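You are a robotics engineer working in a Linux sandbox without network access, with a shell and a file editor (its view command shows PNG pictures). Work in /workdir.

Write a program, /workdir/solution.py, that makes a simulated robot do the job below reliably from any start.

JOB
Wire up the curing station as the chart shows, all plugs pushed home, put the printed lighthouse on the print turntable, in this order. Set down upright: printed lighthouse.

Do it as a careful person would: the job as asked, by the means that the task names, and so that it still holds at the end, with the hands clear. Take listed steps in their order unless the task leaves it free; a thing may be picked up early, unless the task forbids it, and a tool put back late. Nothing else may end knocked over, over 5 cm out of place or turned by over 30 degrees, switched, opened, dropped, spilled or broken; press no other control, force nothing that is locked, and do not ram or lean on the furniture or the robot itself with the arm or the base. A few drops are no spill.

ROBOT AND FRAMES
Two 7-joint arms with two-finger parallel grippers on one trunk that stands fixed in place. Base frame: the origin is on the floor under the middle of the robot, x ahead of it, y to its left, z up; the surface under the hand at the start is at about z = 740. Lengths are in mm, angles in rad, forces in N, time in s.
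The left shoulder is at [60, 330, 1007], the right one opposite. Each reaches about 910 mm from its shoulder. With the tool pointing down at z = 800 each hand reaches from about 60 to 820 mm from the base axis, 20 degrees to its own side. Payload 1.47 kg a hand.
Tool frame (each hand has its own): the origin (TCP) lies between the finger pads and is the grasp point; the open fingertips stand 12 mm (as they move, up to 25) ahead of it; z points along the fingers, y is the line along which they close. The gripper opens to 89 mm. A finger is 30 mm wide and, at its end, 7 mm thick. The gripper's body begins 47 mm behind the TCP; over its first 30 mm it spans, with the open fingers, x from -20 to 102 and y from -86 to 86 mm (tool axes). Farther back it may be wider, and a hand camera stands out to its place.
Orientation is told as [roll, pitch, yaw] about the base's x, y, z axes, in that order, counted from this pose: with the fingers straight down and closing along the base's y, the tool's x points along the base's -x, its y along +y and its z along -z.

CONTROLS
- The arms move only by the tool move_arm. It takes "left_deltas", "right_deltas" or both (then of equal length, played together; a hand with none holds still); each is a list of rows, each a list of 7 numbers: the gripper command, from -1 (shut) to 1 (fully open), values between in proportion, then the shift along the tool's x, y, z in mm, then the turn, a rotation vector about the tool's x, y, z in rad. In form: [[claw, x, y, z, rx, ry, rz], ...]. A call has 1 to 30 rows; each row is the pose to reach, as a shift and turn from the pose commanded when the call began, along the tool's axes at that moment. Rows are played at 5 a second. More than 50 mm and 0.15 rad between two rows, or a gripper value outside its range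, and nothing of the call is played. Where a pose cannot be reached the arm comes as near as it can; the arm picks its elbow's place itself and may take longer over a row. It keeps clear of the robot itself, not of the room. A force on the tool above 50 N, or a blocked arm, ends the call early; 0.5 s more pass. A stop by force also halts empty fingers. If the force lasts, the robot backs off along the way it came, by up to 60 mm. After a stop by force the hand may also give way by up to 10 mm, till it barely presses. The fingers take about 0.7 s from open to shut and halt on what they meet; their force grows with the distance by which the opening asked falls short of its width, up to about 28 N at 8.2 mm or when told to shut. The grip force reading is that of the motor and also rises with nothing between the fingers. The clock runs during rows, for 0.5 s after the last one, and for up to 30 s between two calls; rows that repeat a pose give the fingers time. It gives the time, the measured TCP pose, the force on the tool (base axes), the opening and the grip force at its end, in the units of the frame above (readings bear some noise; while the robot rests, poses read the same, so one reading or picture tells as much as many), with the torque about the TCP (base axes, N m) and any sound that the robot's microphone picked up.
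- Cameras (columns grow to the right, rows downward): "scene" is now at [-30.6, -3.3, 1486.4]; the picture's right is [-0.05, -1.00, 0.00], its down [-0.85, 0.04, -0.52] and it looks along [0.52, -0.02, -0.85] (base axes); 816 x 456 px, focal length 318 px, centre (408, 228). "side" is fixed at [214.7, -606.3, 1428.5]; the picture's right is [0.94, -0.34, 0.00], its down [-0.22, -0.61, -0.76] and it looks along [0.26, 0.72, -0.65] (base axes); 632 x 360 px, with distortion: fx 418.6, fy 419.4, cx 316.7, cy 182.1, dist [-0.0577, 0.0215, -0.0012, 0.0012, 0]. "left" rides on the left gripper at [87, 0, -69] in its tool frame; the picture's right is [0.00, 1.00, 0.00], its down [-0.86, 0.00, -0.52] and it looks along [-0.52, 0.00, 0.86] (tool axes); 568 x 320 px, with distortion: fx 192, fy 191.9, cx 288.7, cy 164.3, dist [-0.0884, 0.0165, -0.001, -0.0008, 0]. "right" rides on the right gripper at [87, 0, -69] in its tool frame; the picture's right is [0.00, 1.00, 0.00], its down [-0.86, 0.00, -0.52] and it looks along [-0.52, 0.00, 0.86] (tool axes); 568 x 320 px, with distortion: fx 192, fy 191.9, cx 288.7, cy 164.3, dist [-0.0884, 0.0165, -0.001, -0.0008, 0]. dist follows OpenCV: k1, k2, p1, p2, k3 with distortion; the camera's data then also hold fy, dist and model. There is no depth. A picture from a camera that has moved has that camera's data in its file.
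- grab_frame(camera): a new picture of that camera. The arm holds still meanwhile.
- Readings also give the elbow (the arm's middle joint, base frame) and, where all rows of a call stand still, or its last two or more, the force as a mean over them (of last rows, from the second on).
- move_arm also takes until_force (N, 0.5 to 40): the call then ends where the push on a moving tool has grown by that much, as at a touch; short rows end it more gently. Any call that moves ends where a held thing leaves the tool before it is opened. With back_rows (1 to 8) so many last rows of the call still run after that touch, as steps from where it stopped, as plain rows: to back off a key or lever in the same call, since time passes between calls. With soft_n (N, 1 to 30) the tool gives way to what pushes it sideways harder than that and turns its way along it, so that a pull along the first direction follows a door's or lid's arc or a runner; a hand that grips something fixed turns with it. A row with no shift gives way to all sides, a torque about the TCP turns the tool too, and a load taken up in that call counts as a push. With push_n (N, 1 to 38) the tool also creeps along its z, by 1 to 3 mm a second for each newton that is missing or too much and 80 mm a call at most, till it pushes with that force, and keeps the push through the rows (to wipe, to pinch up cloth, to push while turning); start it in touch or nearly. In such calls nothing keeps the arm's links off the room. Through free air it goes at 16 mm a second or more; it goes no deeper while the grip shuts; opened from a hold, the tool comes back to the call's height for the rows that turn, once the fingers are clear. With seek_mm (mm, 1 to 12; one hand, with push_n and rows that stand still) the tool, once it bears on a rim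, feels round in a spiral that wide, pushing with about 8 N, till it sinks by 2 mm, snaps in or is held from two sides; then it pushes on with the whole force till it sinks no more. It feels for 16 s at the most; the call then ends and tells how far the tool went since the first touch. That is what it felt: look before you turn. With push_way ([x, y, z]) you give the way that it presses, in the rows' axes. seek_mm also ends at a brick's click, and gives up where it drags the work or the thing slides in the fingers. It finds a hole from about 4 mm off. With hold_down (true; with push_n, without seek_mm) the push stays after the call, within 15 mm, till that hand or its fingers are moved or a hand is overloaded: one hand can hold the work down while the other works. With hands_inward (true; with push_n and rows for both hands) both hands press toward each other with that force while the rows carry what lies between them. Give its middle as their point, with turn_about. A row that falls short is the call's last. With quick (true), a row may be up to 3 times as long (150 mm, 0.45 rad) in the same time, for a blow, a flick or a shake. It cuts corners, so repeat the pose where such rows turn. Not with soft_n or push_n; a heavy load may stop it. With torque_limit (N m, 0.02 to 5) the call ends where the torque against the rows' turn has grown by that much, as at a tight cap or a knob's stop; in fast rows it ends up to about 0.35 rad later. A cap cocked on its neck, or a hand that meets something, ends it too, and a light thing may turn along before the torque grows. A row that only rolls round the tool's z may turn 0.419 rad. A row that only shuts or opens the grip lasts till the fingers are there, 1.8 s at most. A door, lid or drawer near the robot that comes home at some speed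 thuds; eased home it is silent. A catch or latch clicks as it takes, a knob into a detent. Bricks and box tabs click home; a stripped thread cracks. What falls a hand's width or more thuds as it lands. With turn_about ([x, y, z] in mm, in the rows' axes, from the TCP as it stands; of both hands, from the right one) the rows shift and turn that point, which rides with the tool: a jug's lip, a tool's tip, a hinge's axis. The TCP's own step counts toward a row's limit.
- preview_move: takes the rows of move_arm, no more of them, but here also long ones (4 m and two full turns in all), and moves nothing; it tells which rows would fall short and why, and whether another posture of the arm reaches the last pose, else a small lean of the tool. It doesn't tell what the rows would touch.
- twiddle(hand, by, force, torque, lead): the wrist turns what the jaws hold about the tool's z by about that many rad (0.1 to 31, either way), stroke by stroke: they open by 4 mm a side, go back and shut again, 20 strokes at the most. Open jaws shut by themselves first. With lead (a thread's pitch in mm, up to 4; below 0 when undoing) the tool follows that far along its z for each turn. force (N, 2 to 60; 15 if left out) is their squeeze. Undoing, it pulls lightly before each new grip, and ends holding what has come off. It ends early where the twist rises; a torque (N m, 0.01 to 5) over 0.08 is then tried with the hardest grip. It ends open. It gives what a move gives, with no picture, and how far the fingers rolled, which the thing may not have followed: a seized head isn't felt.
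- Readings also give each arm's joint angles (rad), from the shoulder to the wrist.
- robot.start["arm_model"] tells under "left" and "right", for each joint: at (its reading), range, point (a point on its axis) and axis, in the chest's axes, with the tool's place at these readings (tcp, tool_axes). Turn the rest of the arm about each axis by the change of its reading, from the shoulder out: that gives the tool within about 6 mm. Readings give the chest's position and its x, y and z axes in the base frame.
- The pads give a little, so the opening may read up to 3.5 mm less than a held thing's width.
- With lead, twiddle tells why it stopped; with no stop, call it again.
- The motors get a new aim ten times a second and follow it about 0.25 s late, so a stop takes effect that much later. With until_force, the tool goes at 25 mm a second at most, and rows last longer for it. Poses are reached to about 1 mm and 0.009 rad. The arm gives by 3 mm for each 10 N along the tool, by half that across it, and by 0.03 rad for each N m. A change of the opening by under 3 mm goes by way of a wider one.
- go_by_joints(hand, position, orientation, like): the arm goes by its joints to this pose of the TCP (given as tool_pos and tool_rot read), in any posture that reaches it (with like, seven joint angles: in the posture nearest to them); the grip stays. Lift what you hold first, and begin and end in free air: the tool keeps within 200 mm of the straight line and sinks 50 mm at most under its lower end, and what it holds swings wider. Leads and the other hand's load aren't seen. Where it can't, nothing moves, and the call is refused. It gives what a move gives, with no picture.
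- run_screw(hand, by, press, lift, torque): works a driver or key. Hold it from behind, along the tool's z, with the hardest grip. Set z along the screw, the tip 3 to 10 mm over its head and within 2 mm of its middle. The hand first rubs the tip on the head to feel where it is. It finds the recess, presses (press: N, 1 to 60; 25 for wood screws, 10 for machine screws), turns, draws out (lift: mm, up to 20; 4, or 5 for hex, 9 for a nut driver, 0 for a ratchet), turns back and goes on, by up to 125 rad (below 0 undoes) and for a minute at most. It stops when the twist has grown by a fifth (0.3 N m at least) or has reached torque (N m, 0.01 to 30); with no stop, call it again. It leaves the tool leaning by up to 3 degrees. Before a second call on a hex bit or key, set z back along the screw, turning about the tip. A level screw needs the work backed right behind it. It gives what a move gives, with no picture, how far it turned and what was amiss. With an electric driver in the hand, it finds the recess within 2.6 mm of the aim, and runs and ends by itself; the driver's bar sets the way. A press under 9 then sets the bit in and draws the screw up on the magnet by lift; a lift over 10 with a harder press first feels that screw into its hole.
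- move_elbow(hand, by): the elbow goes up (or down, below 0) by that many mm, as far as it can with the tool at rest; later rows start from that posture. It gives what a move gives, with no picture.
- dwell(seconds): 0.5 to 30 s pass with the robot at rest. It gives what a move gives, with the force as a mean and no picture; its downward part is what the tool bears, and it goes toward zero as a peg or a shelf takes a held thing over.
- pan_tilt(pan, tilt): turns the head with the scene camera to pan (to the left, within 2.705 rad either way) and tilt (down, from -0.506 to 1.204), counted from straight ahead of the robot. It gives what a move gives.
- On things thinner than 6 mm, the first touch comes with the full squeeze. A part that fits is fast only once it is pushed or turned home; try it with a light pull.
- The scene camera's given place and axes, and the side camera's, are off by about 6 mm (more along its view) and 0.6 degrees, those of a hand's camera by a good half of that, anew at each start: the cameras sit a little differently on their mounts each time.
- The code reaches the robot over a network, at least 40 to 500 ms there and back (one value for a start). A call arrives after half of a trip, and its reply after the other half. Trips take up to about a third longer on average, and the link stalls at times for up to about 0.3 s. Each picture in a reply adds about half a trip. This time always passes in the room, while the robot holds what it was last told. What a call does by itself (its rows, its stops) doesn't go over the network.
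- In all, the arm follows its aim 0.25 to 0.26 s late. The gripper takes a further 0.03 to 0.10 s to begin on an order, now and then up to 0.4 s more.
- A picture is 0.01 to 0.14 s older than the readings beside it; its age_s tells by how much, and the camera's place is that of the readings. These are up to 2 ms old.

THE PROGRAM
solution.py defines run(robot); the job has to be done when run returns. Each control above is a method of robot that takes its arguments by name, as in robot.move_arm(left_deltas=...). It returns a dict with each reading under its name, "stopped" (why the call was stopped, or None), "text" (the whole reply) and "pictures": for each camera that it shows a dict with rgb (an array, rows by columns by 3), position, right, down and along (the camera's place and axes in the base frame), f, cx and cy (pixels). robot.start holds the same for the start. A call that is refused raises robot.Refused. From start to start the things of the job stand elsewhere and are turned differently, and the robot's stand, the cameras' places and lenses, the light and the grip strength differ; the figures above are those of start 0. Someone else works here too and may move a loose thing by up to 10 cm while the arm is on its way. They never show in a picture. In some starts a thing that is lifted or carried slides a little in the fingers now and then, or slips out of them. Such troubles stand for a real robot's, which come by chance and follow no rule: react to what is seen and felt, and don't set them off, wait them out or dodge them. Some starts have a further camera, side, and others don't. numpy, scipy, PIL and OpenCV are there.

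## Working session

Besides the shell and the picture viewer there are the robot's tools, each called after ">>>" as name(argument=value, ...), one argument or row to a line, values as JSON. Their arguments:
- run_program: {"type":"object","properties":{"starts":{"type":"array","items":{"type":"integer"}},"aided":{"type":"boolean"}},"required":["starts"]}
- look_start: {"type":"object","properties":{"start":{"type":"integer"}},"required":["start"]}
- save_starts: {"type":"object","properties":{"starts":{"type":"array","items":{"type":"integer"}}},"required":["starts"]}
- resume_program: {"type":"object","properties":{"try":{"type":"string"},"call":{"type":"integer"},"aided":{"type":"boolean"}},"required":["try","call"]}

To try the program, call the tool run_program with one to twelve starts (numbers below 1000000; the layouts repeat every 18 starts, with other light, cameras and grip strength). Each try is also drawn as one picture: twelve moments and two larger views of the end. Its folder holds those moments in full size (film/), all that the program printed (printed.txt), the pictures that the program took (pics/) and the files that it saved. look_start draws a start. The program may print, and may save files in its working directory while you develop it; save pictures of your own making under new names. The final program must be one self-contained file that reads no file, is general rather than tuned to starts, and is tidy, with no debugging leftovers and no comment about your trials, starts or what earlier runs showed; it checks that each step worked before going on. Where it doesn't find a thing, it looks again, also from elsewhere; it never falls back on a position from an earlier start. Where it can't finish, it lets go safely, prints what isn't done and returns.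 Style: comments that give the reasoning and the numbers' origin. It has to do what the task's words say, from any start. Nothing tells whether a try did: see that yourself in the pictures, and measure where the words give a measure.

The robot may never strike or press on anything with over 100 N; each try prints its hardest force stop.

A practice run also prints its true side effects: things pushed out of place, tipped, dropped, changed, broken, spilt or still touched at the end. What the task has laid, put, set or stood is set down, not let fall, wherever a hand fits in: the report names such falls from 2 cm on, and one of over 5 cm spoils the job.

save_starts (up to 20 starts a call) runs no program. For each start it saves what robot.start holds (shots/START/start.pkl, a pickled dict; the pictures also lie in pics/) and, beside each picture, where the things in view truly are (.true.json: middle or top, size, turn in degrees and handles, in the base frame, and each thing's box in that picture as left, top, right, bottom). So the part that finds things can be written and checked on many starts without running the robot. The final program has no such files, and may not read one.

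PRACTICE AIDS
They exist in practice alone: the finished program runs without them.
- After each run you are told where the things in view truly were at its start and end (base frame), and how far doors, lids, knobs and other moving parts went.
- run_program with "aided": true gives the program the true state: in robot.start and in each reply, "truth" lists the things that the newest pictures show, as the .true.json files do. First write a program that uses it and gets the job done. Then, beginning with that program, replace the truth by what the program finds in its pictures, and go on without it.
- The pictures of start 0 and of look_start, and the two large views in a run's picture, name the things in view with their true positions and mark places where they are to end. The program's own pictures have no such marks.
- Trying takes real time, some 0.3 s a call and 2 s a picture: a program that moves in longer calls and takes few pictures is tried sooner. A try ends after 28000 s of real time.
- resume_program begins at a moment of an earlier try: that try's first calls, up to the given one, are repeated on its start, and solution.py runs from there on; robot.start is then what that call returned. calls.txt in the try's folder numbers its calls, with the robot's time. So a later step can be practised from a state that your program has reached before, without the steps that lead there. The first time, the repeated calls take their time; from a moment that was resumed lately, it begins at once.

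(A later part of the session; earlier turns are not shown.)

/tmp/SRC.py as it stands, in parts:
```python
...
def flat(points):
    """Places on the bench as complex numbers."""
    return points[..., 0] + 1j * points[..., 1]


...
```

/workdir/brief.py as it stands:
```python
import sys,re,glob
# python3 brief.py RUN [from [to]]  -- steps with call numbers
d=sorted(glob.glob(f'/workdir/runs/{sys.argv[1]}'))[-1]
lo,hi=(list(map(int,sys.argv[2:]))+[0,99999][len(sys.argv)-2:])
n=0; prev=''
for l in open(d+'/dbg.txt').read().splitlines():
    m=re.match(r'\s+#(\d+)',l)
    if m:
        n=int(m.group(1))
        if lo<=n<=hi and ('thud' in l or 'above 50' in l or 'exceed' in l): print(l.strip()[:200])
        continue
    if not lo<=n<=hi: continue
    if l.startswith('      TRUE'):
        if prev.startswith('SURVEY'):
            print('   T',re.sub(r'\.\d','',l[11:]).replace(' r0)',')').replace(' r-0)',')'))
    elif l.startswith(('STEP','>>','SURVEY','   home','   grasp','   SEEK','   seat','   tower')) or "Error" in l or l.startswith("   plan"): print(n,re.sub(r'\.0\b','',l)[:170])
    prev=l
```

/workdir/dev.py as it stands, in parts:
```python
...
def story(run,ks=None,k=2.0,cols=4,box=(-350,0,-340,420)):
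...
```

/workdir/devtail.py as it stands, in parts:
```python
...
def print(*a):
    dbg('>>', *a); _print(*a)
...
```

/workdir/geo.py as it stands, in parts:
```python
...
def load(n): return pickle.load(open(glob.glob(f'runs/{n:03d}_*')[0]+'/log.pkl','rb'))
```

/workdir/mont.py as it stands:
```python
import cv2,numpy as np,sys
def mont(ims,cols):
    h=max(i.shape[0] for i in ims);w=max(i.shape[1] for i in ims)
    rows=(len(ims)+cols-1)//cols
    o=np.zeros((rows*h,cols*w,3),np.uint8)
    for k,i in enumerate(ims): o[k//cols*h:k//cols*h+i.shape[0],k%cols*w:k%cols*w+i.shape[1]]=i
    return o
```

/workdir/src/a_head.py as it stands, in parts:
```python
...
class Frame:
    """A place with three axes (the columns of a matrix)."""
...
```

>>> run_program(
  starts=[11,0,7,1],
  aided=true,
)

```text
start 11: the program ran to its end; ended at 906 s after 357 calls; force stops 0; side effects: none; picture: runs/015_start11/film.png
truly, at the start (base frame, mm): red lead middle [312.0, -28.0, 744.0]; red plug middle [429.0, 30.0, 747.0], turned -79.0 degrees; red plug middle [420.0, -38.0, 747.0], turned -69.0 degrees; green lead middle [264.0, -92.0, 745.0]; green plug middle [382.0, -119.0, 747.0], turned -119.0 degrees; green plug middle [349.0, -178.0, 747.0], turned -122.0 degrees; blue lead middle [353.0, 197.0, 743.0]; blue plug middle [457.0, 259.0, 747.0], turned -75.0 degrees; blue plug middle [473.0, 195.0, 747.0], turned -75.0 degrees; yellow lead middle [340.0, -92.0, 754.0]; yellow plug middle [451.0, -84.0, 749.0], turned -102.0 degrees; yellow plug middle [457.0, -134.0, 750.0], turned -106.0 degrees; printed lighthouse middle [390.0, 290.0, 770.0], turned -68.0 degrees; print turntable top [576.0, -205.0, 816.0], turned -90.0 degrees;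 long mould wall middle [411.0, -495.0, 773.0], turned -90.0 degrees; long mould wall middle [457.0, -495.0, 773.0], turned -90.0 degrees
truly, at the end (base frame, mm): red lead middle [417.0, 143.0, 756.0]; red plug middle [519.0, 255.0, 776.0], turned -90.0 degrees; red plug middle [519.0, 34.0, 776.0], turned -90.0 degrees; green lead middle [413.0, -109.0, 757.0]; green plug middle [518.0, -12.0, 776.0], turned -90.0 degrees; green plug middle [519.0, -205.0, 776.0], turned -90.0 degrees; blue lead middle [400.0, 160.0, 759.0]; blue plug middle [519.0, 135.0, 776.0], turned 90.0 degrees; blue plug middle [361.0, 68.0, 749.0], turned -36.0 degrees; yellow lead middle [417.0, -213.0, 757.0]; yellow plug middle [519.0, -104.0, 776.0], turned -90.0 degrees; yellow plug middle [519.0, -325.0, 776.0], turned -90.0 degrees; printed lighthouse middle [332.0, 353.0, 770.0], turned -68.0 degrees; print turntable top [576.0, -205.0, 816.0], turned -90.0 degrees; enamel pot middle [278.0, 430.0, 761.0], turned -90.0 degrees; enamel pot middle [273.0, 510.0, 761.0], turned -90.0 degrees
Trying anew: an arm fell short of its goal.
Trying anew: an arm fell short of its goal.
Trying anew: an arm fell short of its goal.
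Trying anew: an arm fell short of its goal.
Trying anew: an arm fell short of its goal.
Trying anew: an arm fell short of its goal.
Trying anew: an arm fell short of its goal.
Trying anew: an arm fell short of its goal.
Trying anew: an arm fell short of its goal.
Trying anew: an arm fell short of its goal.
Trying anew: an arm fell short of its goal.
Trying anew: an arm fell short of its goal.
Trying anew: an arm fell short of its goal.
Trying anew: an arm fell short of its goal.
Giving up: the wiring does not come right.
cpu 128 s, calls 358

start 0: the program ran to its end; ended at 726 s after 285 calls; force stops 0; side effects: none; picture: runs/015_start0/film.png
truly, at the start (base frame, mm): red lead middle [275.0, -8.0, 742.0]; red plug middle [391.0, 28.0, 747.0], turned -89.0 degrees; red plug middle [392.0, -38.0, 747.0], turned -89.0 degrees; green lead middle [388.0, -211.0, 743.0]; green plug middle [490.0, -147.0, 747.0], turned -74.0 degrees; green plug middle [509.0, -210.0, 747.0], turned -74.0 degrees; blue lead middle [364.0, 202.0, 743.0]; blue plug middle [465.0, 269.0, 747.0], turned -72.0 degrees; blue plug middle [485.0, 206.0, 747.0], turned -72.0 degrees; yellow lead middle [415.0, -64.0, 745.0]; yellow plug middle [529.0, -29.0, 747.0], turned -89.0 degrees; yellow plug middle [531.0, -95.0, 747.0], turned -89.0 degrees; printed lighthouse middle [326.0, 312.0, 770.0], turned -150.0 degrees; print turntable top [625.0, -155.0, 816.0], turned -90.0 degrees; enamel pot middle [328.0, 480.0, 761.0], turned -90.0 degrees; long mould wall middle [461.0, -445.0, 773.0], turned -90.0 degrees
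truly, at the end (base frame, mm): red lead middle [467.0, 193.0, 757.0]; red plug middle [569.0, 305.0, 776.0], turned -90.0 degrees; red plug middle [569.0, 84.0, 776.0], turned -90.0 degrees; green lead middle [463.0, -55.0, 757.0]; green plug middle [569.0, 38.0, 776.0], turned -90.0 degrees; green plug middle [569.0, -155.0, 776.0], turned -90.0 degrees; blue lead middle [463.0, 90.0, 755.0]; blue plug middle [569.0, 185.0, 776.0], turned -90.0 degrees; blue plug middle [569.0, -8.0, 776.0], turned -90.0 degrees; yellow lead middle [467.0, -167.0, 756.0]; yellow plug middle [569.0, -54.0, 776.0], turned -90.0 degrees; yellow plug middle [569.0, -275.0, 776.0], turned -90.0 degrees; printed lighthouse middle [624.0, -155.0, 846.0], turned 154.0 degrees; print turntable top [625.0, -155.0, 816.0], turned -90.0 degrees; short mould wall middle [369.0, -445.0, 773.0], turned -90.0 degrees; short mould wall middle [415.0, -445.0, 773.0], turned -90.0 degrees
Pushing the blue plug home again.
Pushing the blue plug home again.
Done.
cpu 73 s, calls 286

start 7: the program ran to its end; ended at 865 s after 379 calls; force stops 0; side effects: none; picture: runs/015_start7/film.png
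truly, at the start (base frame, mm): red lead middle [362.0, 139.0, 744.0]; red plug middle [473.0, 92.0, 747.0], turned -129.0 degrees; red plug middle [431.0, 40.0, 747.0], turned -129.0 degrees; green lead middle [286.0, -257.0, 743.0]; green plug middle [391.0, -198.0, 747.0], turned -76.0 degrees; green plug middle [407.0, -262.0, 747.0], turned -76.0 degrees; blue lead middle [353.0, 124.0, 745.0]; blue plug middle [434.0, 211.0, 747.0], turned -59.0 degrees; blue plug middle [470.0, 158.0, 748.0], turned -58.0 degrees; yellow lead middle [346.0, -32.0, 743.0]; yellow plug middle [460.0, -72.0, 747.0], turned -126.0 degrees; yellow plug middle [421.0, -126.0, 747.0], turned -126.0 degrees; printed lighthouse middle [415.0, 328.0, 770.0], turned 93.0 degrees; print turntable top [576.0, -205.0, 816.0], turned -90.0 degrees; red tape gun middle [462.0, 449.0, 769.0], turned 10.0 degrees; enamel pot middle [278.0, 430.0, 761.0], turned -90.0 degrees
truly, at the end (base frame, mm): red lead middle [416.0, 144.0, 757.0]; red plug middle [519.0, 255.0, 776.0], turned -90.0 degrees; red plug middle [519.0, 34.0, 776.0], turned -90.0 degrees; green lead middle [413.0, -107.0, 757.0]; green plug middle [519.0, -12.0, 776.0], turned -90.0 degrees; green plug middle [519.0, -205.0, 776.0], turned -90.0 degrees; blue lead middle [413.0, 35.0, 756.0]; blue plug middle [519.0, 135.0, 776.0], turned -90.0 degrees; blue plug middle [519.0, -58.0, 776.0], turned -90.0 degrees; yellow lead middle [417.0, -213.0, 758.0]; yellow plug middle [519.0, -104.0, 776.0], turned -90.0 degrees; yellow plug middle [519.0, -325.0, 776.0], turned -90.0 degrees; printed lighthouse middle [576.0, -203.0, 846.0], turned 48.0 degrees; print turntable top [576.0, -205.0, 816.0], turned -90.0 degrees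; short mould wall middle [319.0, -495.0, 773.0], turned -90.0 degrees; enamel pot middle [278.0, 430.0, 761.0], turned -90.0 degrees
Pushing the green plug home again.
Pushing the green plug home again.
Pushing the green plug home again.
Pushing the green plug home again.
Pushing the green plug home again.
Pushing the green plug home again.
Done.
cpu 99 s, calls 380

start 1: the program ran to its end; ended at 794 s after 317 calls; force stops 0; side effects: none; picture: runs/015_start1/film.png
truly, at the start (base frame, mm): red lead middle [423.0, 17.0, 744.0]; red plug middle [514.0, 78.0, 747.0], turned -57.0 degrees; red plug middle [549.0, 23.0, 747.0], turned -57.0 degrees; green lead middle [379.0, -183.0, 743.0]; green plug middle [500.0, -179.0, 747.0], turned -104.0 degrees; green plug middle [484.0, -243.0, 747.0], turned -104.0 degrees; blue lead middle [287.0, 150.0, 743.0]; blue plug middle [397.0, 198.0, 747.0], turned -82.0 degrees; blue plug middle [406.0, 133.0, 747.0], turned -82.0 degrees; yellow lead middle [364.0, -1.0, 743.0]; yellow plug middle [483.0, -20.0, 747.0], turned -115.0 degrees; yellow plug middle [455.0, -80.0, 747.0], turned -115.0 degrees; printed lighthouse middle [501.0, 272.0, 770.0], turned -73.0 degrees; print turntable top [626.0, -205.0, 816.0], turned -90.0 degrees; short mould wall middle [415.0, -495.0, 773.0], turned -90.0 degrees; long mould wall middle [461.0, -495.0, 773.0], turned -90.0 degrees
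truly, at the end (base frame, mm): red lead middle [470.0, 154.0, 756.0]; red plug middle [569.0, 255.0, 776.0], turned -90.0 degrees; red plug middle [569.0, 34.0, 776.0], turned -90.0 degrees; green lead middle [463.0, -106.0, 757.0]; green plug middle [569.0, -12.0, 776.0], turned -90.0 degrees; green plug middle [569.0, -205.0, 776.0], turned -90.0 degrees; blue lead middle [463.0, 35.0, 757.0]; blue plug middle [569.0, 135.0, 776.0], turned -90.0 degrees; blue plug middle [569.0, -58.0, 776.0], turned -90.0 degrees; yellow lead middle [467.0, -213.0, 757.0]; yellow plug middle [569.0, -104.0, 776.0], turned -90.0 degrees; yellow plug middle [569.0, -325.0, 776.0], turned -90.0 degrees; printed lighthouse middle [626.0, -204.0, 846.0], turned -121.0 degrees; print turntable top [626.0, -205.0, 816.0], turned -90.0 degrees; enamel pot middle [328.0, 430.0, 761.0], turned -90.0 degrees; short mould wall middle [369.0, -495.0, 773.0], turned -90.0 degrees
Trying anew: an arm fell short of its goal.
Pushing the blue plug home again.
Done.
cpu 140 s, calls 318
```

```bash
cd /workdir; python3 brief.py 015_start11 | grep -v '   T \|plan\|grasp\|home True' | cut -c1-150 | head -40; grep -n -B8 'fell short' runs/015_start11/dbg.txt | cut -c1-250 | head -24;  grep -n -B3 'fell short' runs/015_start1/dbg.txt | cut -c1-250; grep -h '   seat' runs/015_start{0,7,1}/dbg.txt | cut -c1-100
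```

```text
25 SURVEY filled [] under {'ry': [22, 28], 'rg': [18], 'gr': [8], 'yg': [14], 'gy': [1]}
25    tower [((-143.1 325.4 -0 y0 r90), 0.9)]
27    tower [((-142.4 325.1 -0 y0 r90), 0.89)]
30    tower (-142.2 324.5 -0 y0 r90) 0.89
32    tower (-142.5 324.6 -0 y0 r90) 0.9
40    tower set (-199.2 387.6 -0 y0 r90) 0.88
45 SURVEY filled [] under {'ry': [22, 28], 'rg': [18], 'gr': [8], 'yg': [14], 'gy': [1]}
45    tower [((-200.1 389 -0 y0 r90), 0.92)]
45 STEP right yR(-120,-310)^(-120,-210) (-77.3 -99.6 10.6 y-17 r-4) cost 2.7+0.1 covered [14.] 
68 SURVEY filled [] under {'gr': [20]}
68    tower [((-200.2 389.1 -0 y0 r90), 0.91)]
68 STEP left rR^(-120,150) (-106 -15.3 6.8 y32 r1) cost 1.8+0.1 covered [] 
89 SURVEY filled [69] under {'gr': [14, 25, 26, 5]}
89    tower [((-200.2 388.8 -0 y0 r90), 0.92)]
89 STEP left bR(-240,150) (-60.2 228.9 7.5 y14 r2) cost 1.3+0.1 covered [] 
112 SURVEY filled [69] under {'gr': [14, 25, 26, 5]}
112    tower [((-200.1 389.2 -0 y0 r90), 0.91)]
112 STEP left rL (-152 144.7 6.8 y36 r2) cost 1+0.1 covered [] 
132 SURVEY filled [69, 290] under {}
132    tower [((-200.1 389.1 -0 y0 r90), 0.93)]
132 STEP right gR (-189.9 -111.3 7.1 y-76 r1) cost 1+0.1 covered [] 
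152 SURVEY filled [-170, 69, 290] under {}
152    tower [((-200.3 388.5 -0 y0 r90), 0.92)]
152 STEP left bL^(-165,60) (-117.5 308.4 7.1 y23 r1) cost 1.8+0.1 covered [] 
173 SURVEY filled [-170, 69, 170, 290] under {'rb': [22]}
173    tower [((-200.3 389 -0 y0 r90), 0.91)]
173 STEP right gL (-93.1 -43 7.1 y29 r1) cost 1+0.1 covered [] 
193 SURVEY filled [-170, 23, 69, 170, 290] under {'rb': [22]}
193    tower [((-200.2 389.2 -0 y0 r90), 0.92)]
193 STEP right bR (-172.1 102.6 10.2 y-126 r3) cost 1+1.4 covered [] 
197 >> Trying anew: an arm fell short of its goal.
202 SURVEY filled [-170, 23, 69, 170, 290] under {'rb': [22]}
202    tower [((-200.5 388.5 -0 y0 r90), 0.92)]
202 STEP right yL (-160.1 -219.3 6.6 y19 r0) cost 1.1+0.1 covered [] 
222 SURVEY filled [-170, -69, 23, 69, 170, 290] under {'rb': [22], 'gy': [19]}
222    tower [((-200.2 389.2 -0 y0 r90), 0.92)]
222 STEP right yR (-116.9 -300.5 9.3 y-49 r-4) cost 1+0.1 covered [] 
245 SURVEY filled [-290, -170, -69, 23, 69, 170, 290] under {'rb': [22], 'gy': [23]}
245    tower [((-200.3 388.4 -0 y0 r90), 0.91)]
245 STEP right bR (-172.1 102.4 10.2 y-126 r4) cost 1+2.9 covered [] 
423-   plan 4.6 bR yL yR
424-   preview every row is in reach
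425-STEP right bR (-172.1 102.6 10.2 y-126 r3) cost 1.0+1.4 covered [] 
426-     #195 t572 r to (-166.8 109.8 86.7 y-126 r10) -> (-167.2 109.9 86.1 y-126 r10) F [-0.5, 0.2, 0.4] gap 23.9   
427-     #196 PIC right
428-   3 views (-172.8 103.5 11.0 y-126 r-1)
429-      TRUE b(-14.4 171.2 35.9 y-180 r-1) b(-172.3 104.0 8.9 y54 r2)
430-     #197 t574 r to (-223.3 151.1 96.7 y-126 r10) -> (-189.8 125.8 89.8 y-126 r10) F [0.3, 0.0, -0.2] gap 23.9   {'right hand out of reach, approached as far as the arm can': 'row 1 (row 1: joint 1 at its end (1 is at the shoulder); short by 8.0 
431:>> Trying anew: an arm fell short of its goal.
--
527-   plan 3.9 bR
528-   preview every row is in reach
529-STEP right bR (-172.1 102.4 10.2 y-126 r4) cost 1.0+2.9 covered [] 
530-     #247 t685 r to (-166.6 109.8 86.8 y-126 r10) -> (-165.1 112.4 84.5 y-126 r10) F [1.5, -0.1, 0.5] gap 24.2   
531-     #248 PIC right
532-   3 views (-172.7 103.2 10.6 y-126 r1)
533-      TRUE b(-14.4 171.2 35.9 y-180 r-1) b(-172.3 104.0 8.9 y54 r2)
534-     #249 t686 r to (-223.2 151.1 96.8 y-126 r10) -> (-182.8 124.3 88.3 y-127 r10) F [-0.1, -0.2, -0.4] gap 24.2   {'right hand out of reach, approached as far as the arm can': 'row 1 (row 1: joint 1 at its end (1 is at the shoulder); short by 14
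535:>> Trying anew: an arm fell short of its goal.
--
548-   plan 5.4 bR
549-   preview every row is in reach
550-STEP right bR (-172.2 102.5 10.8 y-126 r3) cost 1.0+4.4 covered [] 
551-     #256 t703 r to (-166.8 109.9 86.8 y-126 r10) -> (-168.7 108.9 85.3 y-126 r10) F [0.7, 0.3, -0.3] gap 24.0   
459-   3 views (-237.1 -308.5 8.5 y9 r-6)
460-      TRUE y(-267.2 -213.7 6.4 y32 r0) y(-237.2 -308.7 8.4 y9 r7)
461-     #219 t587 r to (-275.7 -248.0 95.2 y20 r26) -> (-256.8 -299.4 88.3 y20 r26) F [-0.9, 0.4, -0.3] gap 24.2   {'right hand out of reach, approached as far as the arm can': "row 1 (row 1: the arm would meet the robot's body; short by 20.0 mm and
462:>> Trying anew: an arm fell short of its goal.
   seat red 290.0 out 1.11 (-15.1 290.1 35.8 y1 r0) 0.92
   seat blue 170.0 out 3.09 (-17.1 170.1 35.8 y-1 r0) 0.94
   seat red 69.0 out 0.47 (-14.5 69.2 35.8 y-0 r0) 0.97
   seat green 23.0 out 0.29 (-14.3 23.0 35.8 y-0 r0) 0.93
   seat blue -23.0 out 0.33 (-14.3 -22.8 35.8 y-0 r0) 0.95
   seat yellow -69.0 out 0.43 (-14.4 -68.9 35.8 y0 r0) 0.94
   seat green -170.0 out 0.89 (-14.9 -169.9 35.8 y0 r0) 0.94
   seat yellow -290.0 out 0.77 (-14.8 -289.7 35.8 y-1 r0) 0.93
   seat red 290.0 out 1.36 (-15.4 289.7 35.8 y1 r0) 0.92
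   seat blue 170.0 out 1.68 (-15.7 170.0 35.8 y-1 r0) 0.94
   seat red 69.0 out 0.25 (-14.2 69.0 35.8 y-0 r0) 0.97
   seat green 23.0 out 0.18 (-14.2 22.9 35.8 y-0 r0) 0.93
   seat blue -23.0 out 0.48 (-14.5 -22.9 35.8 y-0 r0) 0.95
   seat yellow -69.0 out 0.43 (-14.4 -69.0 35.8 y0 r0) 0.95
   seat green -170.0 out 0.82 (-14.8 -170.0 35.8 y0 r0) 0.95
   seat yellow -290.0 out 0.73 (-14.7 -289.8 35.8 y-1 r0) 0.93
   seat red 290.0 out 1.23 (-15.2 289.8 35.8 y1 r0) 0.92
   seat blue 170.0 out 0.97 (-15.0 170.0 35.8 y-1 r0) 0.95
   seat red 69.0 out 0.25 (-14.3 69.3 35.8 y-1 r0) 0.97
   seat green 23.0 out 0.28 (-14.3 23.1 35.8 y-0 r0) 0.94
   seat blue -23.0 out 0.01 (-14.0 -22.9 35.8 y-0 r0) 0.95
   seat yellow -69.0 out 0.53 (-14.5 -69.1 35.8 y-0 r0) 0.95
   seat green -170.0 out 0.72 (-14.7 -170.1 35.8 y0 r0) 0.94
   seat yellow -290.0 out 0.61 (-14.6 -290.0 35.8 y-1 r0) 0.93
   seat red 290.0 out 0.99 (-15.0 290.1 35.8 y1 r0) 0.91
   seat blue 170.0 out 0.34 (-14.3 169.9 35.8 y-0 r0) 0.93
   seat red 69.0 out -0.03 (-14.0 69.3 35.8 y-0 r0) 0.93
   seat green 23.0 out 1.55 (-15.5 23.0 35.8 y0 r0) 0.93
   seat blue -23.0 out -0.02 (-14.0 -23.0 35.8 y-0 r0) 0.95
   seat yellow -69.0 out 0.29 (-14.3 -69.1 35.8 y-0 r0) 0.95
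   seat green -170.0 out 1.29 (-15.3 -169.9 35.8 y-0 r0) 0.94
   seat yellow -290.0 out 1.0 (-15.0 -290.2 35.8 y-0 r0) 0.94
   seat red 290.0 out 1.26 (-15.3 290.0 35.8 y1 r0) 0.92
   seat blue 170.0 out 0.48 (-14.5 169.7 35.8 y-0 r0) 0.93
   seat red 69.0 out -0.36 (-13.6 69.2 35.8 y-0 r0) 0.94
   seat green 23.0 out -0.01 (-14.0 23.0 35.8 y-0 r0) 0.93
   seat blue -23.0 out 0.25 (-14.2 -22.8 35.8 y-0 r0) 0.95
   seat yellow -69.0 out 0.38 (-14.4 -68.9 35.8 y0 r0) 0.95
   seat green -170.0 out 1.51 (-15.5 -169.9 35.8 y0 r0) 0.94
   seat yellow -290.0 out 1.01 (-15.0 -290.3 35.8 y-0 r0) 0.94
   seat red 290.0 out 1.15 (-15.1 289.9 35.8 y1 r0) 0.91
   seat blue 170.0 out 0.39 (-14.4 169.6 35.8 y-0 r0) 0.93
   seat red 69.0 out 0.21 (-14.2 69.0 35.8 y-0 r0) 0.93
   seat green 23.0 out 0.49 (-14.5 22.8 35.8 y0 r0) 0.93
   seat blue -23.0 out -0.04 (-14.0 -23.0 35.8 y-0 r0) 0.95
   seat yellow -69.0 out 0.29 (-14.3 -69.0 35.8 y0 r0) 0.95
   seat green -170.0 out 1.63 (-15.6 -169.9 35.8 y0 r0) 0.94
   seat yellow -290.0 out 0.9 (-14.9 -290.4 35.8 y-0 r0) 0.94
   seat red 290.0 out 1.2 (-15.2 290.0 35.8 y1 r0) 0.91
   seat blue 170.0 out 0.33 (-14.3 169.6 35.8 y-0 r0) 0.93
   seat red 69.0 out -0.2 (-13.8 69.0 35.8 y-0 r0) 0.95
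   seat green 23.0 out 0.19 (-14.2 22.7 35.8 y-0 r0) 0.93
   seat blue -23.0 out 0.67 (-14.7 -22.8 35.8 y-0 r0) 0.95
   seat yellow -69.0 out 0.53 (-14.5 -68.9 35.8 y0 r0) 0.95
   seat green -170.0 out 1.56 (-15.6 -170.1 35.8 y0 r0) 0.94
   seat yellow -290.0 out 0.89 (-14.9 -290.3 35.8 y-0 r0) 0.94
   seat red 290.0 out 1.31 (-15.3 290.1 35.8 y1 r0) 0.91
   seat blue 170.0 out 0.5 (-14.5 169.6 35.8 y-0 r0) 0.93
   seat red 69.0 out 0.02 (-14.0 69.1 35.8 y-0 r0) 0.94
   seat green 23.0 out 0.39 (-14.4 22.9 35.8 y-0 r0) 0.94
   seat blue -23.0 out 0.2 (-14.2 -23.1 35.8 y-0 r0) 0.95
   seat yellow -69.0 out 0.49 (-14.5 -69.2 35.8 y0 r0) 0.95
   seat green -170.0 out 1.53 (-15.5 -169.9 35.8 y0 r0) 0.94
   seat yellow -290.0 out 0.63 (-14.6 -290.2 35.8 y-0 r0) 0.94
   seat red 290.0 out 1.13 (-15.1 289.7 35.8 y1 r0) 0.91
   seat blue 170.0 out 0.33 (-14.3 169.4 35.8 y-0 r0) 0.93
   seat red 69.0 out 0.05 (-14.1 69.1 35.8 y-1 r0) 0.94
   seat green 23.0 out 0.35 (-14.4 23.0 35.8 y-0 r0) 0.93
   seat blue -23.0 out 0.2 (-14.2 -23.0 35.8 y-0 r0) 0.95
   seat yellow -69.0 out 0.51 (-14.5 -69.2 35.8 y0 r0) 0.95
   seat green -170.0 out 1.6 (-15.6 -169.9 35.8 y-0 r0) 0.94
   seat yellow -290.0 out 1.01 (-15.0 -290.3 35.8 y-0 r0) 0.94
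   seat red 290.0 out 1.23 (-15.2 290.1 35.8 y1 r0) 0.9
   seat blue 170.0 out 0.24 (-14.2 169.8 35.8 y-0 r0) 0.93
   seat red 69.0 out 0.06 (-14.1 69.2 35.8 y-1 r0) 0.94
   seat green 23.0 out 0.3 (-14.3 23.0 35.8 y-0 r0) 0.92
   seat blue -23.0 out 0.36 (-14.4 -22.9 35.8 y-0 r0) 0.95
   seat yellow -69.0 out 0.47 (-14.5 -69.0 35.8 y0 r0) 0.95
   seat green -170.0 out 1.37 (-15.4 -170.0 35.8 y0 r0) 0.94
   seat yellow -290.0 out 0.7 (-14.7 -290.4 35.8 y-0 r0) 0.94
   seat red 290.0 out 1.01 (-15.0 289.9 35.8 y1 r0) 0.91
   seat blue 170.0 out 1.74 (-15.7 170.1 35.8 y-1 r0) 0.95
   seat red 69.0 out 0.51 (-14.5 68.9 35.8 y0 r0) 0.95
   seat green 23.0 out 0.53 (-14.5 22.7 35.8 y0 r0) 0.94
   seat blue -23.0 out 0.34 (-14.3 -22.7 35.8 y0 r0) 0.95
   seat yellow -69.0 out 0.26 (-14.3 -68.8 35.8 y0 r0) 0.94
   seat green -170.0 out 0.81 (-14.8 -170.0 35.8 y-0 r0) 0.94
   seat yellow -290.0 out 0.29 (-14.3 -290.2 35.8 y-1 r0) 0.94
   seat red 290.0 out 0.89 (-14.9 289.9 35.8 y1 r0) 0.91
   seat blue 170.0 out 0.84 (-14.8 169.8 35.8 y-1 r0) 0.94
   seat red 69.0 out 0.26 (-14.3 68.9 35.8 y0 r0) 0.94
   seat green 23.0 out 0.5 (-14.5 22.6 35.8 y0 r0) 0.94
   seat blue -23.0 out 0.46 (-14.5 -23.0 35.8 y-0 r0) 0.96
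   seat yellow -69.0 out 0.36 (-14.4 -68.9 35.8 y-0 r0) 0.93
   seat green -170.0 out 0.89 (-14.9 -170.1 35.8 y-0 r0) 0.95
   seat yellow -290.0 out 0.42 (-14.4 -290.1 35.8 y-1 r0) 0.94
```

```bash
cd /workdir && python3 -c "
from dev import *
story('015_start11',list(range(0,11)),k=2.0)"
```

```text
(no output)
```

View /workdir/v/s.png

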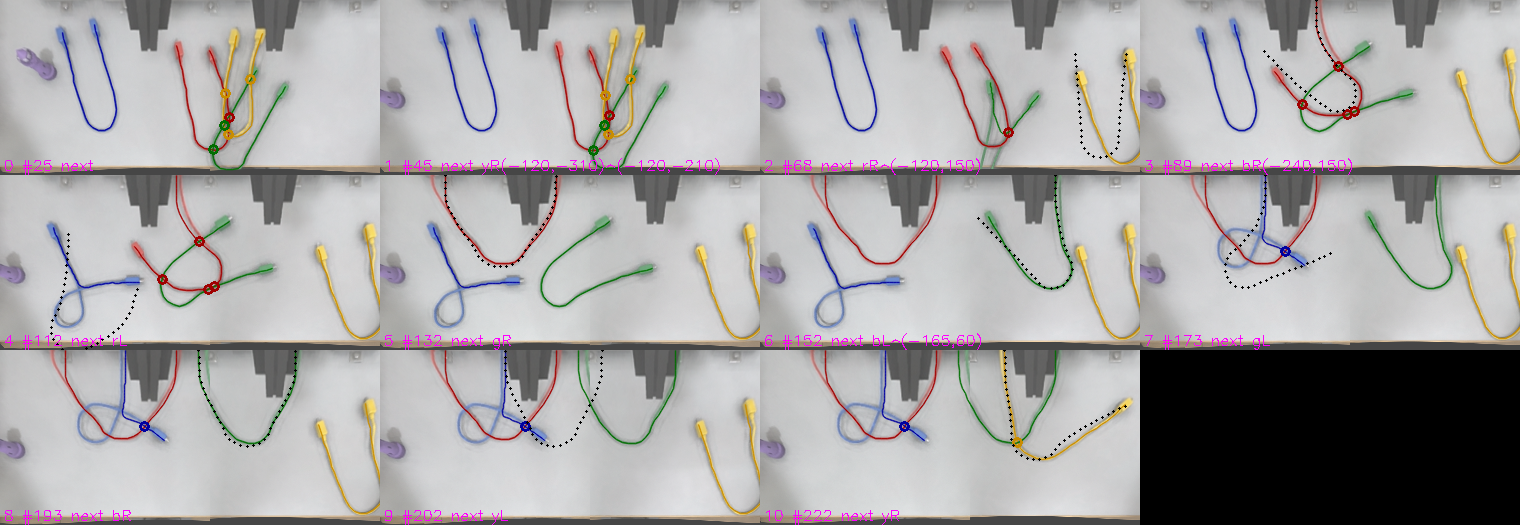

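```bash
cd /workdir && stat -c '%y %n' runs/015_start*/film.png | cut -c12-19,36-; grep -B1 '   seat red 290' runs/015_start0/dbg.txt | grep TRUE | cut -c1-200; grep '   home' runs/015_start0/dbg.txt | tr '\n' ' '; python3 -c "
from dev import *
out=[]
for r in ('015_start0','015_start7','015_start1'):
    A=pickle.load(open('runs/'+r+'/surveys.pkl','rb')); ks=[i for i in range(1,len(A)) if 'move' in A[i-1] and len(A[i]['filled'])<8]
    story(r,ks,k=2.4,cols=5); out.append(cv2.imread('v/s.png'))
cv2.imwrite('v/s.png',np.vstack(out))"
```

```text
00:00:00 runs/015_start0/film.png
00:00:00 runs/015_start1/film.png
00:00:00 runs/015_start11/film.png
00:00:00 runs/015_start7/film.png
      TRUE r(-14.9 290.5 35.6 y0 r0) r(-14.7 69.5 35.6 y0 r1) g(-14.6 23.5 35.6 y0 r0) g(-14.4 -169.5 35.6 y0 r0) b(-16.8 170.5 34.6 y0 r-3) b(-14.5 -22.5 35.6 y0 r0) y(-14.5 -68.5 35.6 y0 r0) y(-14.2
      TRUE r(-14.9 290.5 35.6 y0 r0) r(-14.7 69.5 35.6 y0 r1) g(-14.6 23.5 35.6 y0 r0) g(-14.4 -169.5 35.6 y0 r0) b(-14.8 170.5 34.6 y0 r-2) b(-14.5 -22.5 35.6 y0 r0) y(-14.5 -68.5 35.6 y0 r0) y(-14.2
      TRUE r(-14.9 290.5 35.6 y0 r0) r(-14.7 69.5 35.6 y0 r1) g(-14.6 23.5 35.6 y0 r0) g(-14.4 -169.5 35.6 y0 r0) b(-14.8 170.5 35.6 y0 r-1) b(-14.5 -22.5 35.6 y0 r0) y(-14.5 -68.5 35.6 y0 r0) y(-14.2
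   home True depth 0.8    home True depth 1.0    home True depth 0.3    home True depth 0.4    home True depth -0.1    home True depth 1.1    home True depth 0.7    home True depth 0.7 
```

View /workdir/v/s.png

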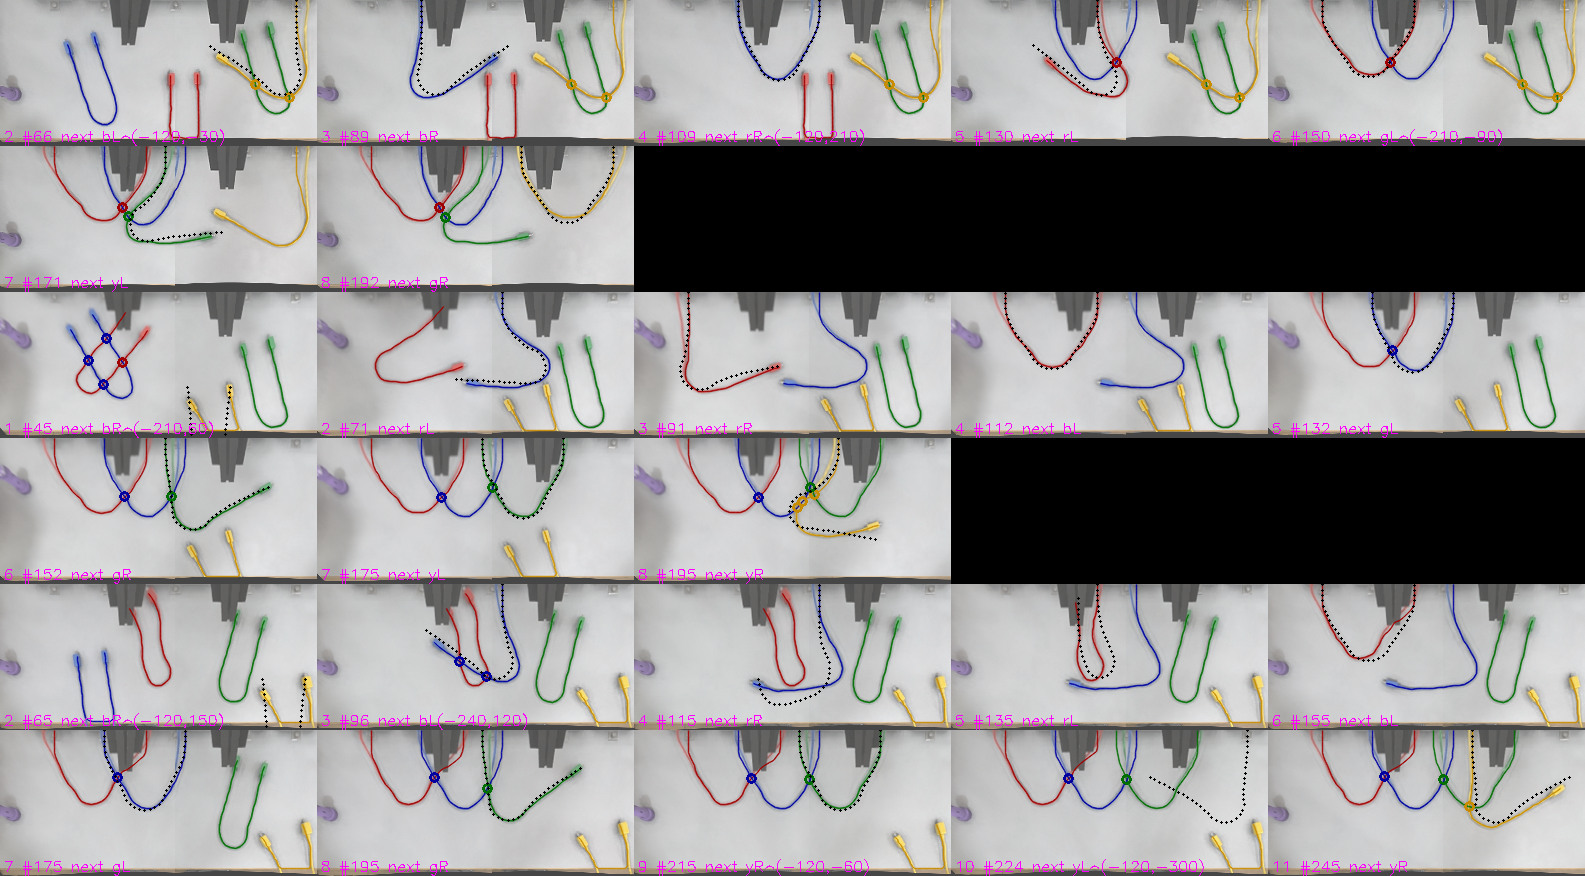

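```bash
cd /workdir && cat > land.py <<'E'
from dev import *
for r in sys.argv[1:]:
  for d in sorted(glob.glob(f'runs/{r}')):
    A=pickle.load(open(d+'/surveys.pkl','rb'))
    for a,b in zip(A,A[1:]):
        if 'full' not in a or a['colour'] not in b['plugs']: continue
        c,e,g,l=a['full']
        if not l and g[2]: continue
        out=[]
        for end in (0,1):
            if end==e and g[2]: continue
            f=a['foretold'][::1-2*end]; p=Frame(*b['plugs'][c][end])
            dz=flat(p.place)-f[1]; out.append('%s %4d %4d yaw %4d->%4d'%('HF'[end!=e],dz.real,dz.imag*(1-2*end),np.degrees(np.angle(f[0]-f[2])),np.degrees(p.yaw)))
        print(d[5:].ljust(12),a['move'].ljust(28),' | '.join(out))
E
python3 land.py '015*'
```

```text
015_start0   yR^(-120,-90)                F  -25  -17 yaw   58->  57
015_start0   bL^(-120,-30)                F  -26  -24 yaw  -58-> -53
015_start0   rR^(-120,210)                F  -35  -29 yaw   51->  47
015_start0   gL^(-210,-90)                F  -10  -22 yaw  -84-> -77
015_start1   yR(-240,-310)^(-240,-210)    F  -27   -3 yaw    5->  32 | H    3    0 yaw   -6->   7
015_start1   bR^(-120,150)                F  -30  -18 yaw   55->  53
015_start1   bL(-240,120)                 H   -2    2 yaw   14->  71 | F    0    0 yaw    0->   0
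015_start1   yR^(-120,-60)                F -148 -145 yaw   63->  31
015_start1   yL^(-120,-300)               F  -29  -21 yaw  -63-> -55
015_start11  yR(-120,-310)^(-120,-210)    F  -40   -8 yaw    5->  16 | H    0    1 yaw   -6->   8
015_start11  rR^(-120,150)                F  -40  -19 yaw   44->  35
015_start11  bR(-240,150)                 F   13   25 yaw   -3->  23 | H   26   -4 yaw  -14-> -87
015_start11  bL^(-165,60)                 F  -10  -50 yaw  -67->-126
015_start7   yR(-240,-130)^(-240,-30)     F  -31  -11 yaw    5->  31 | H    3    0 yaw   -6->   9
015_start7   bR^(-210,60)                 F  -10  -23 yaw   86->  81
```

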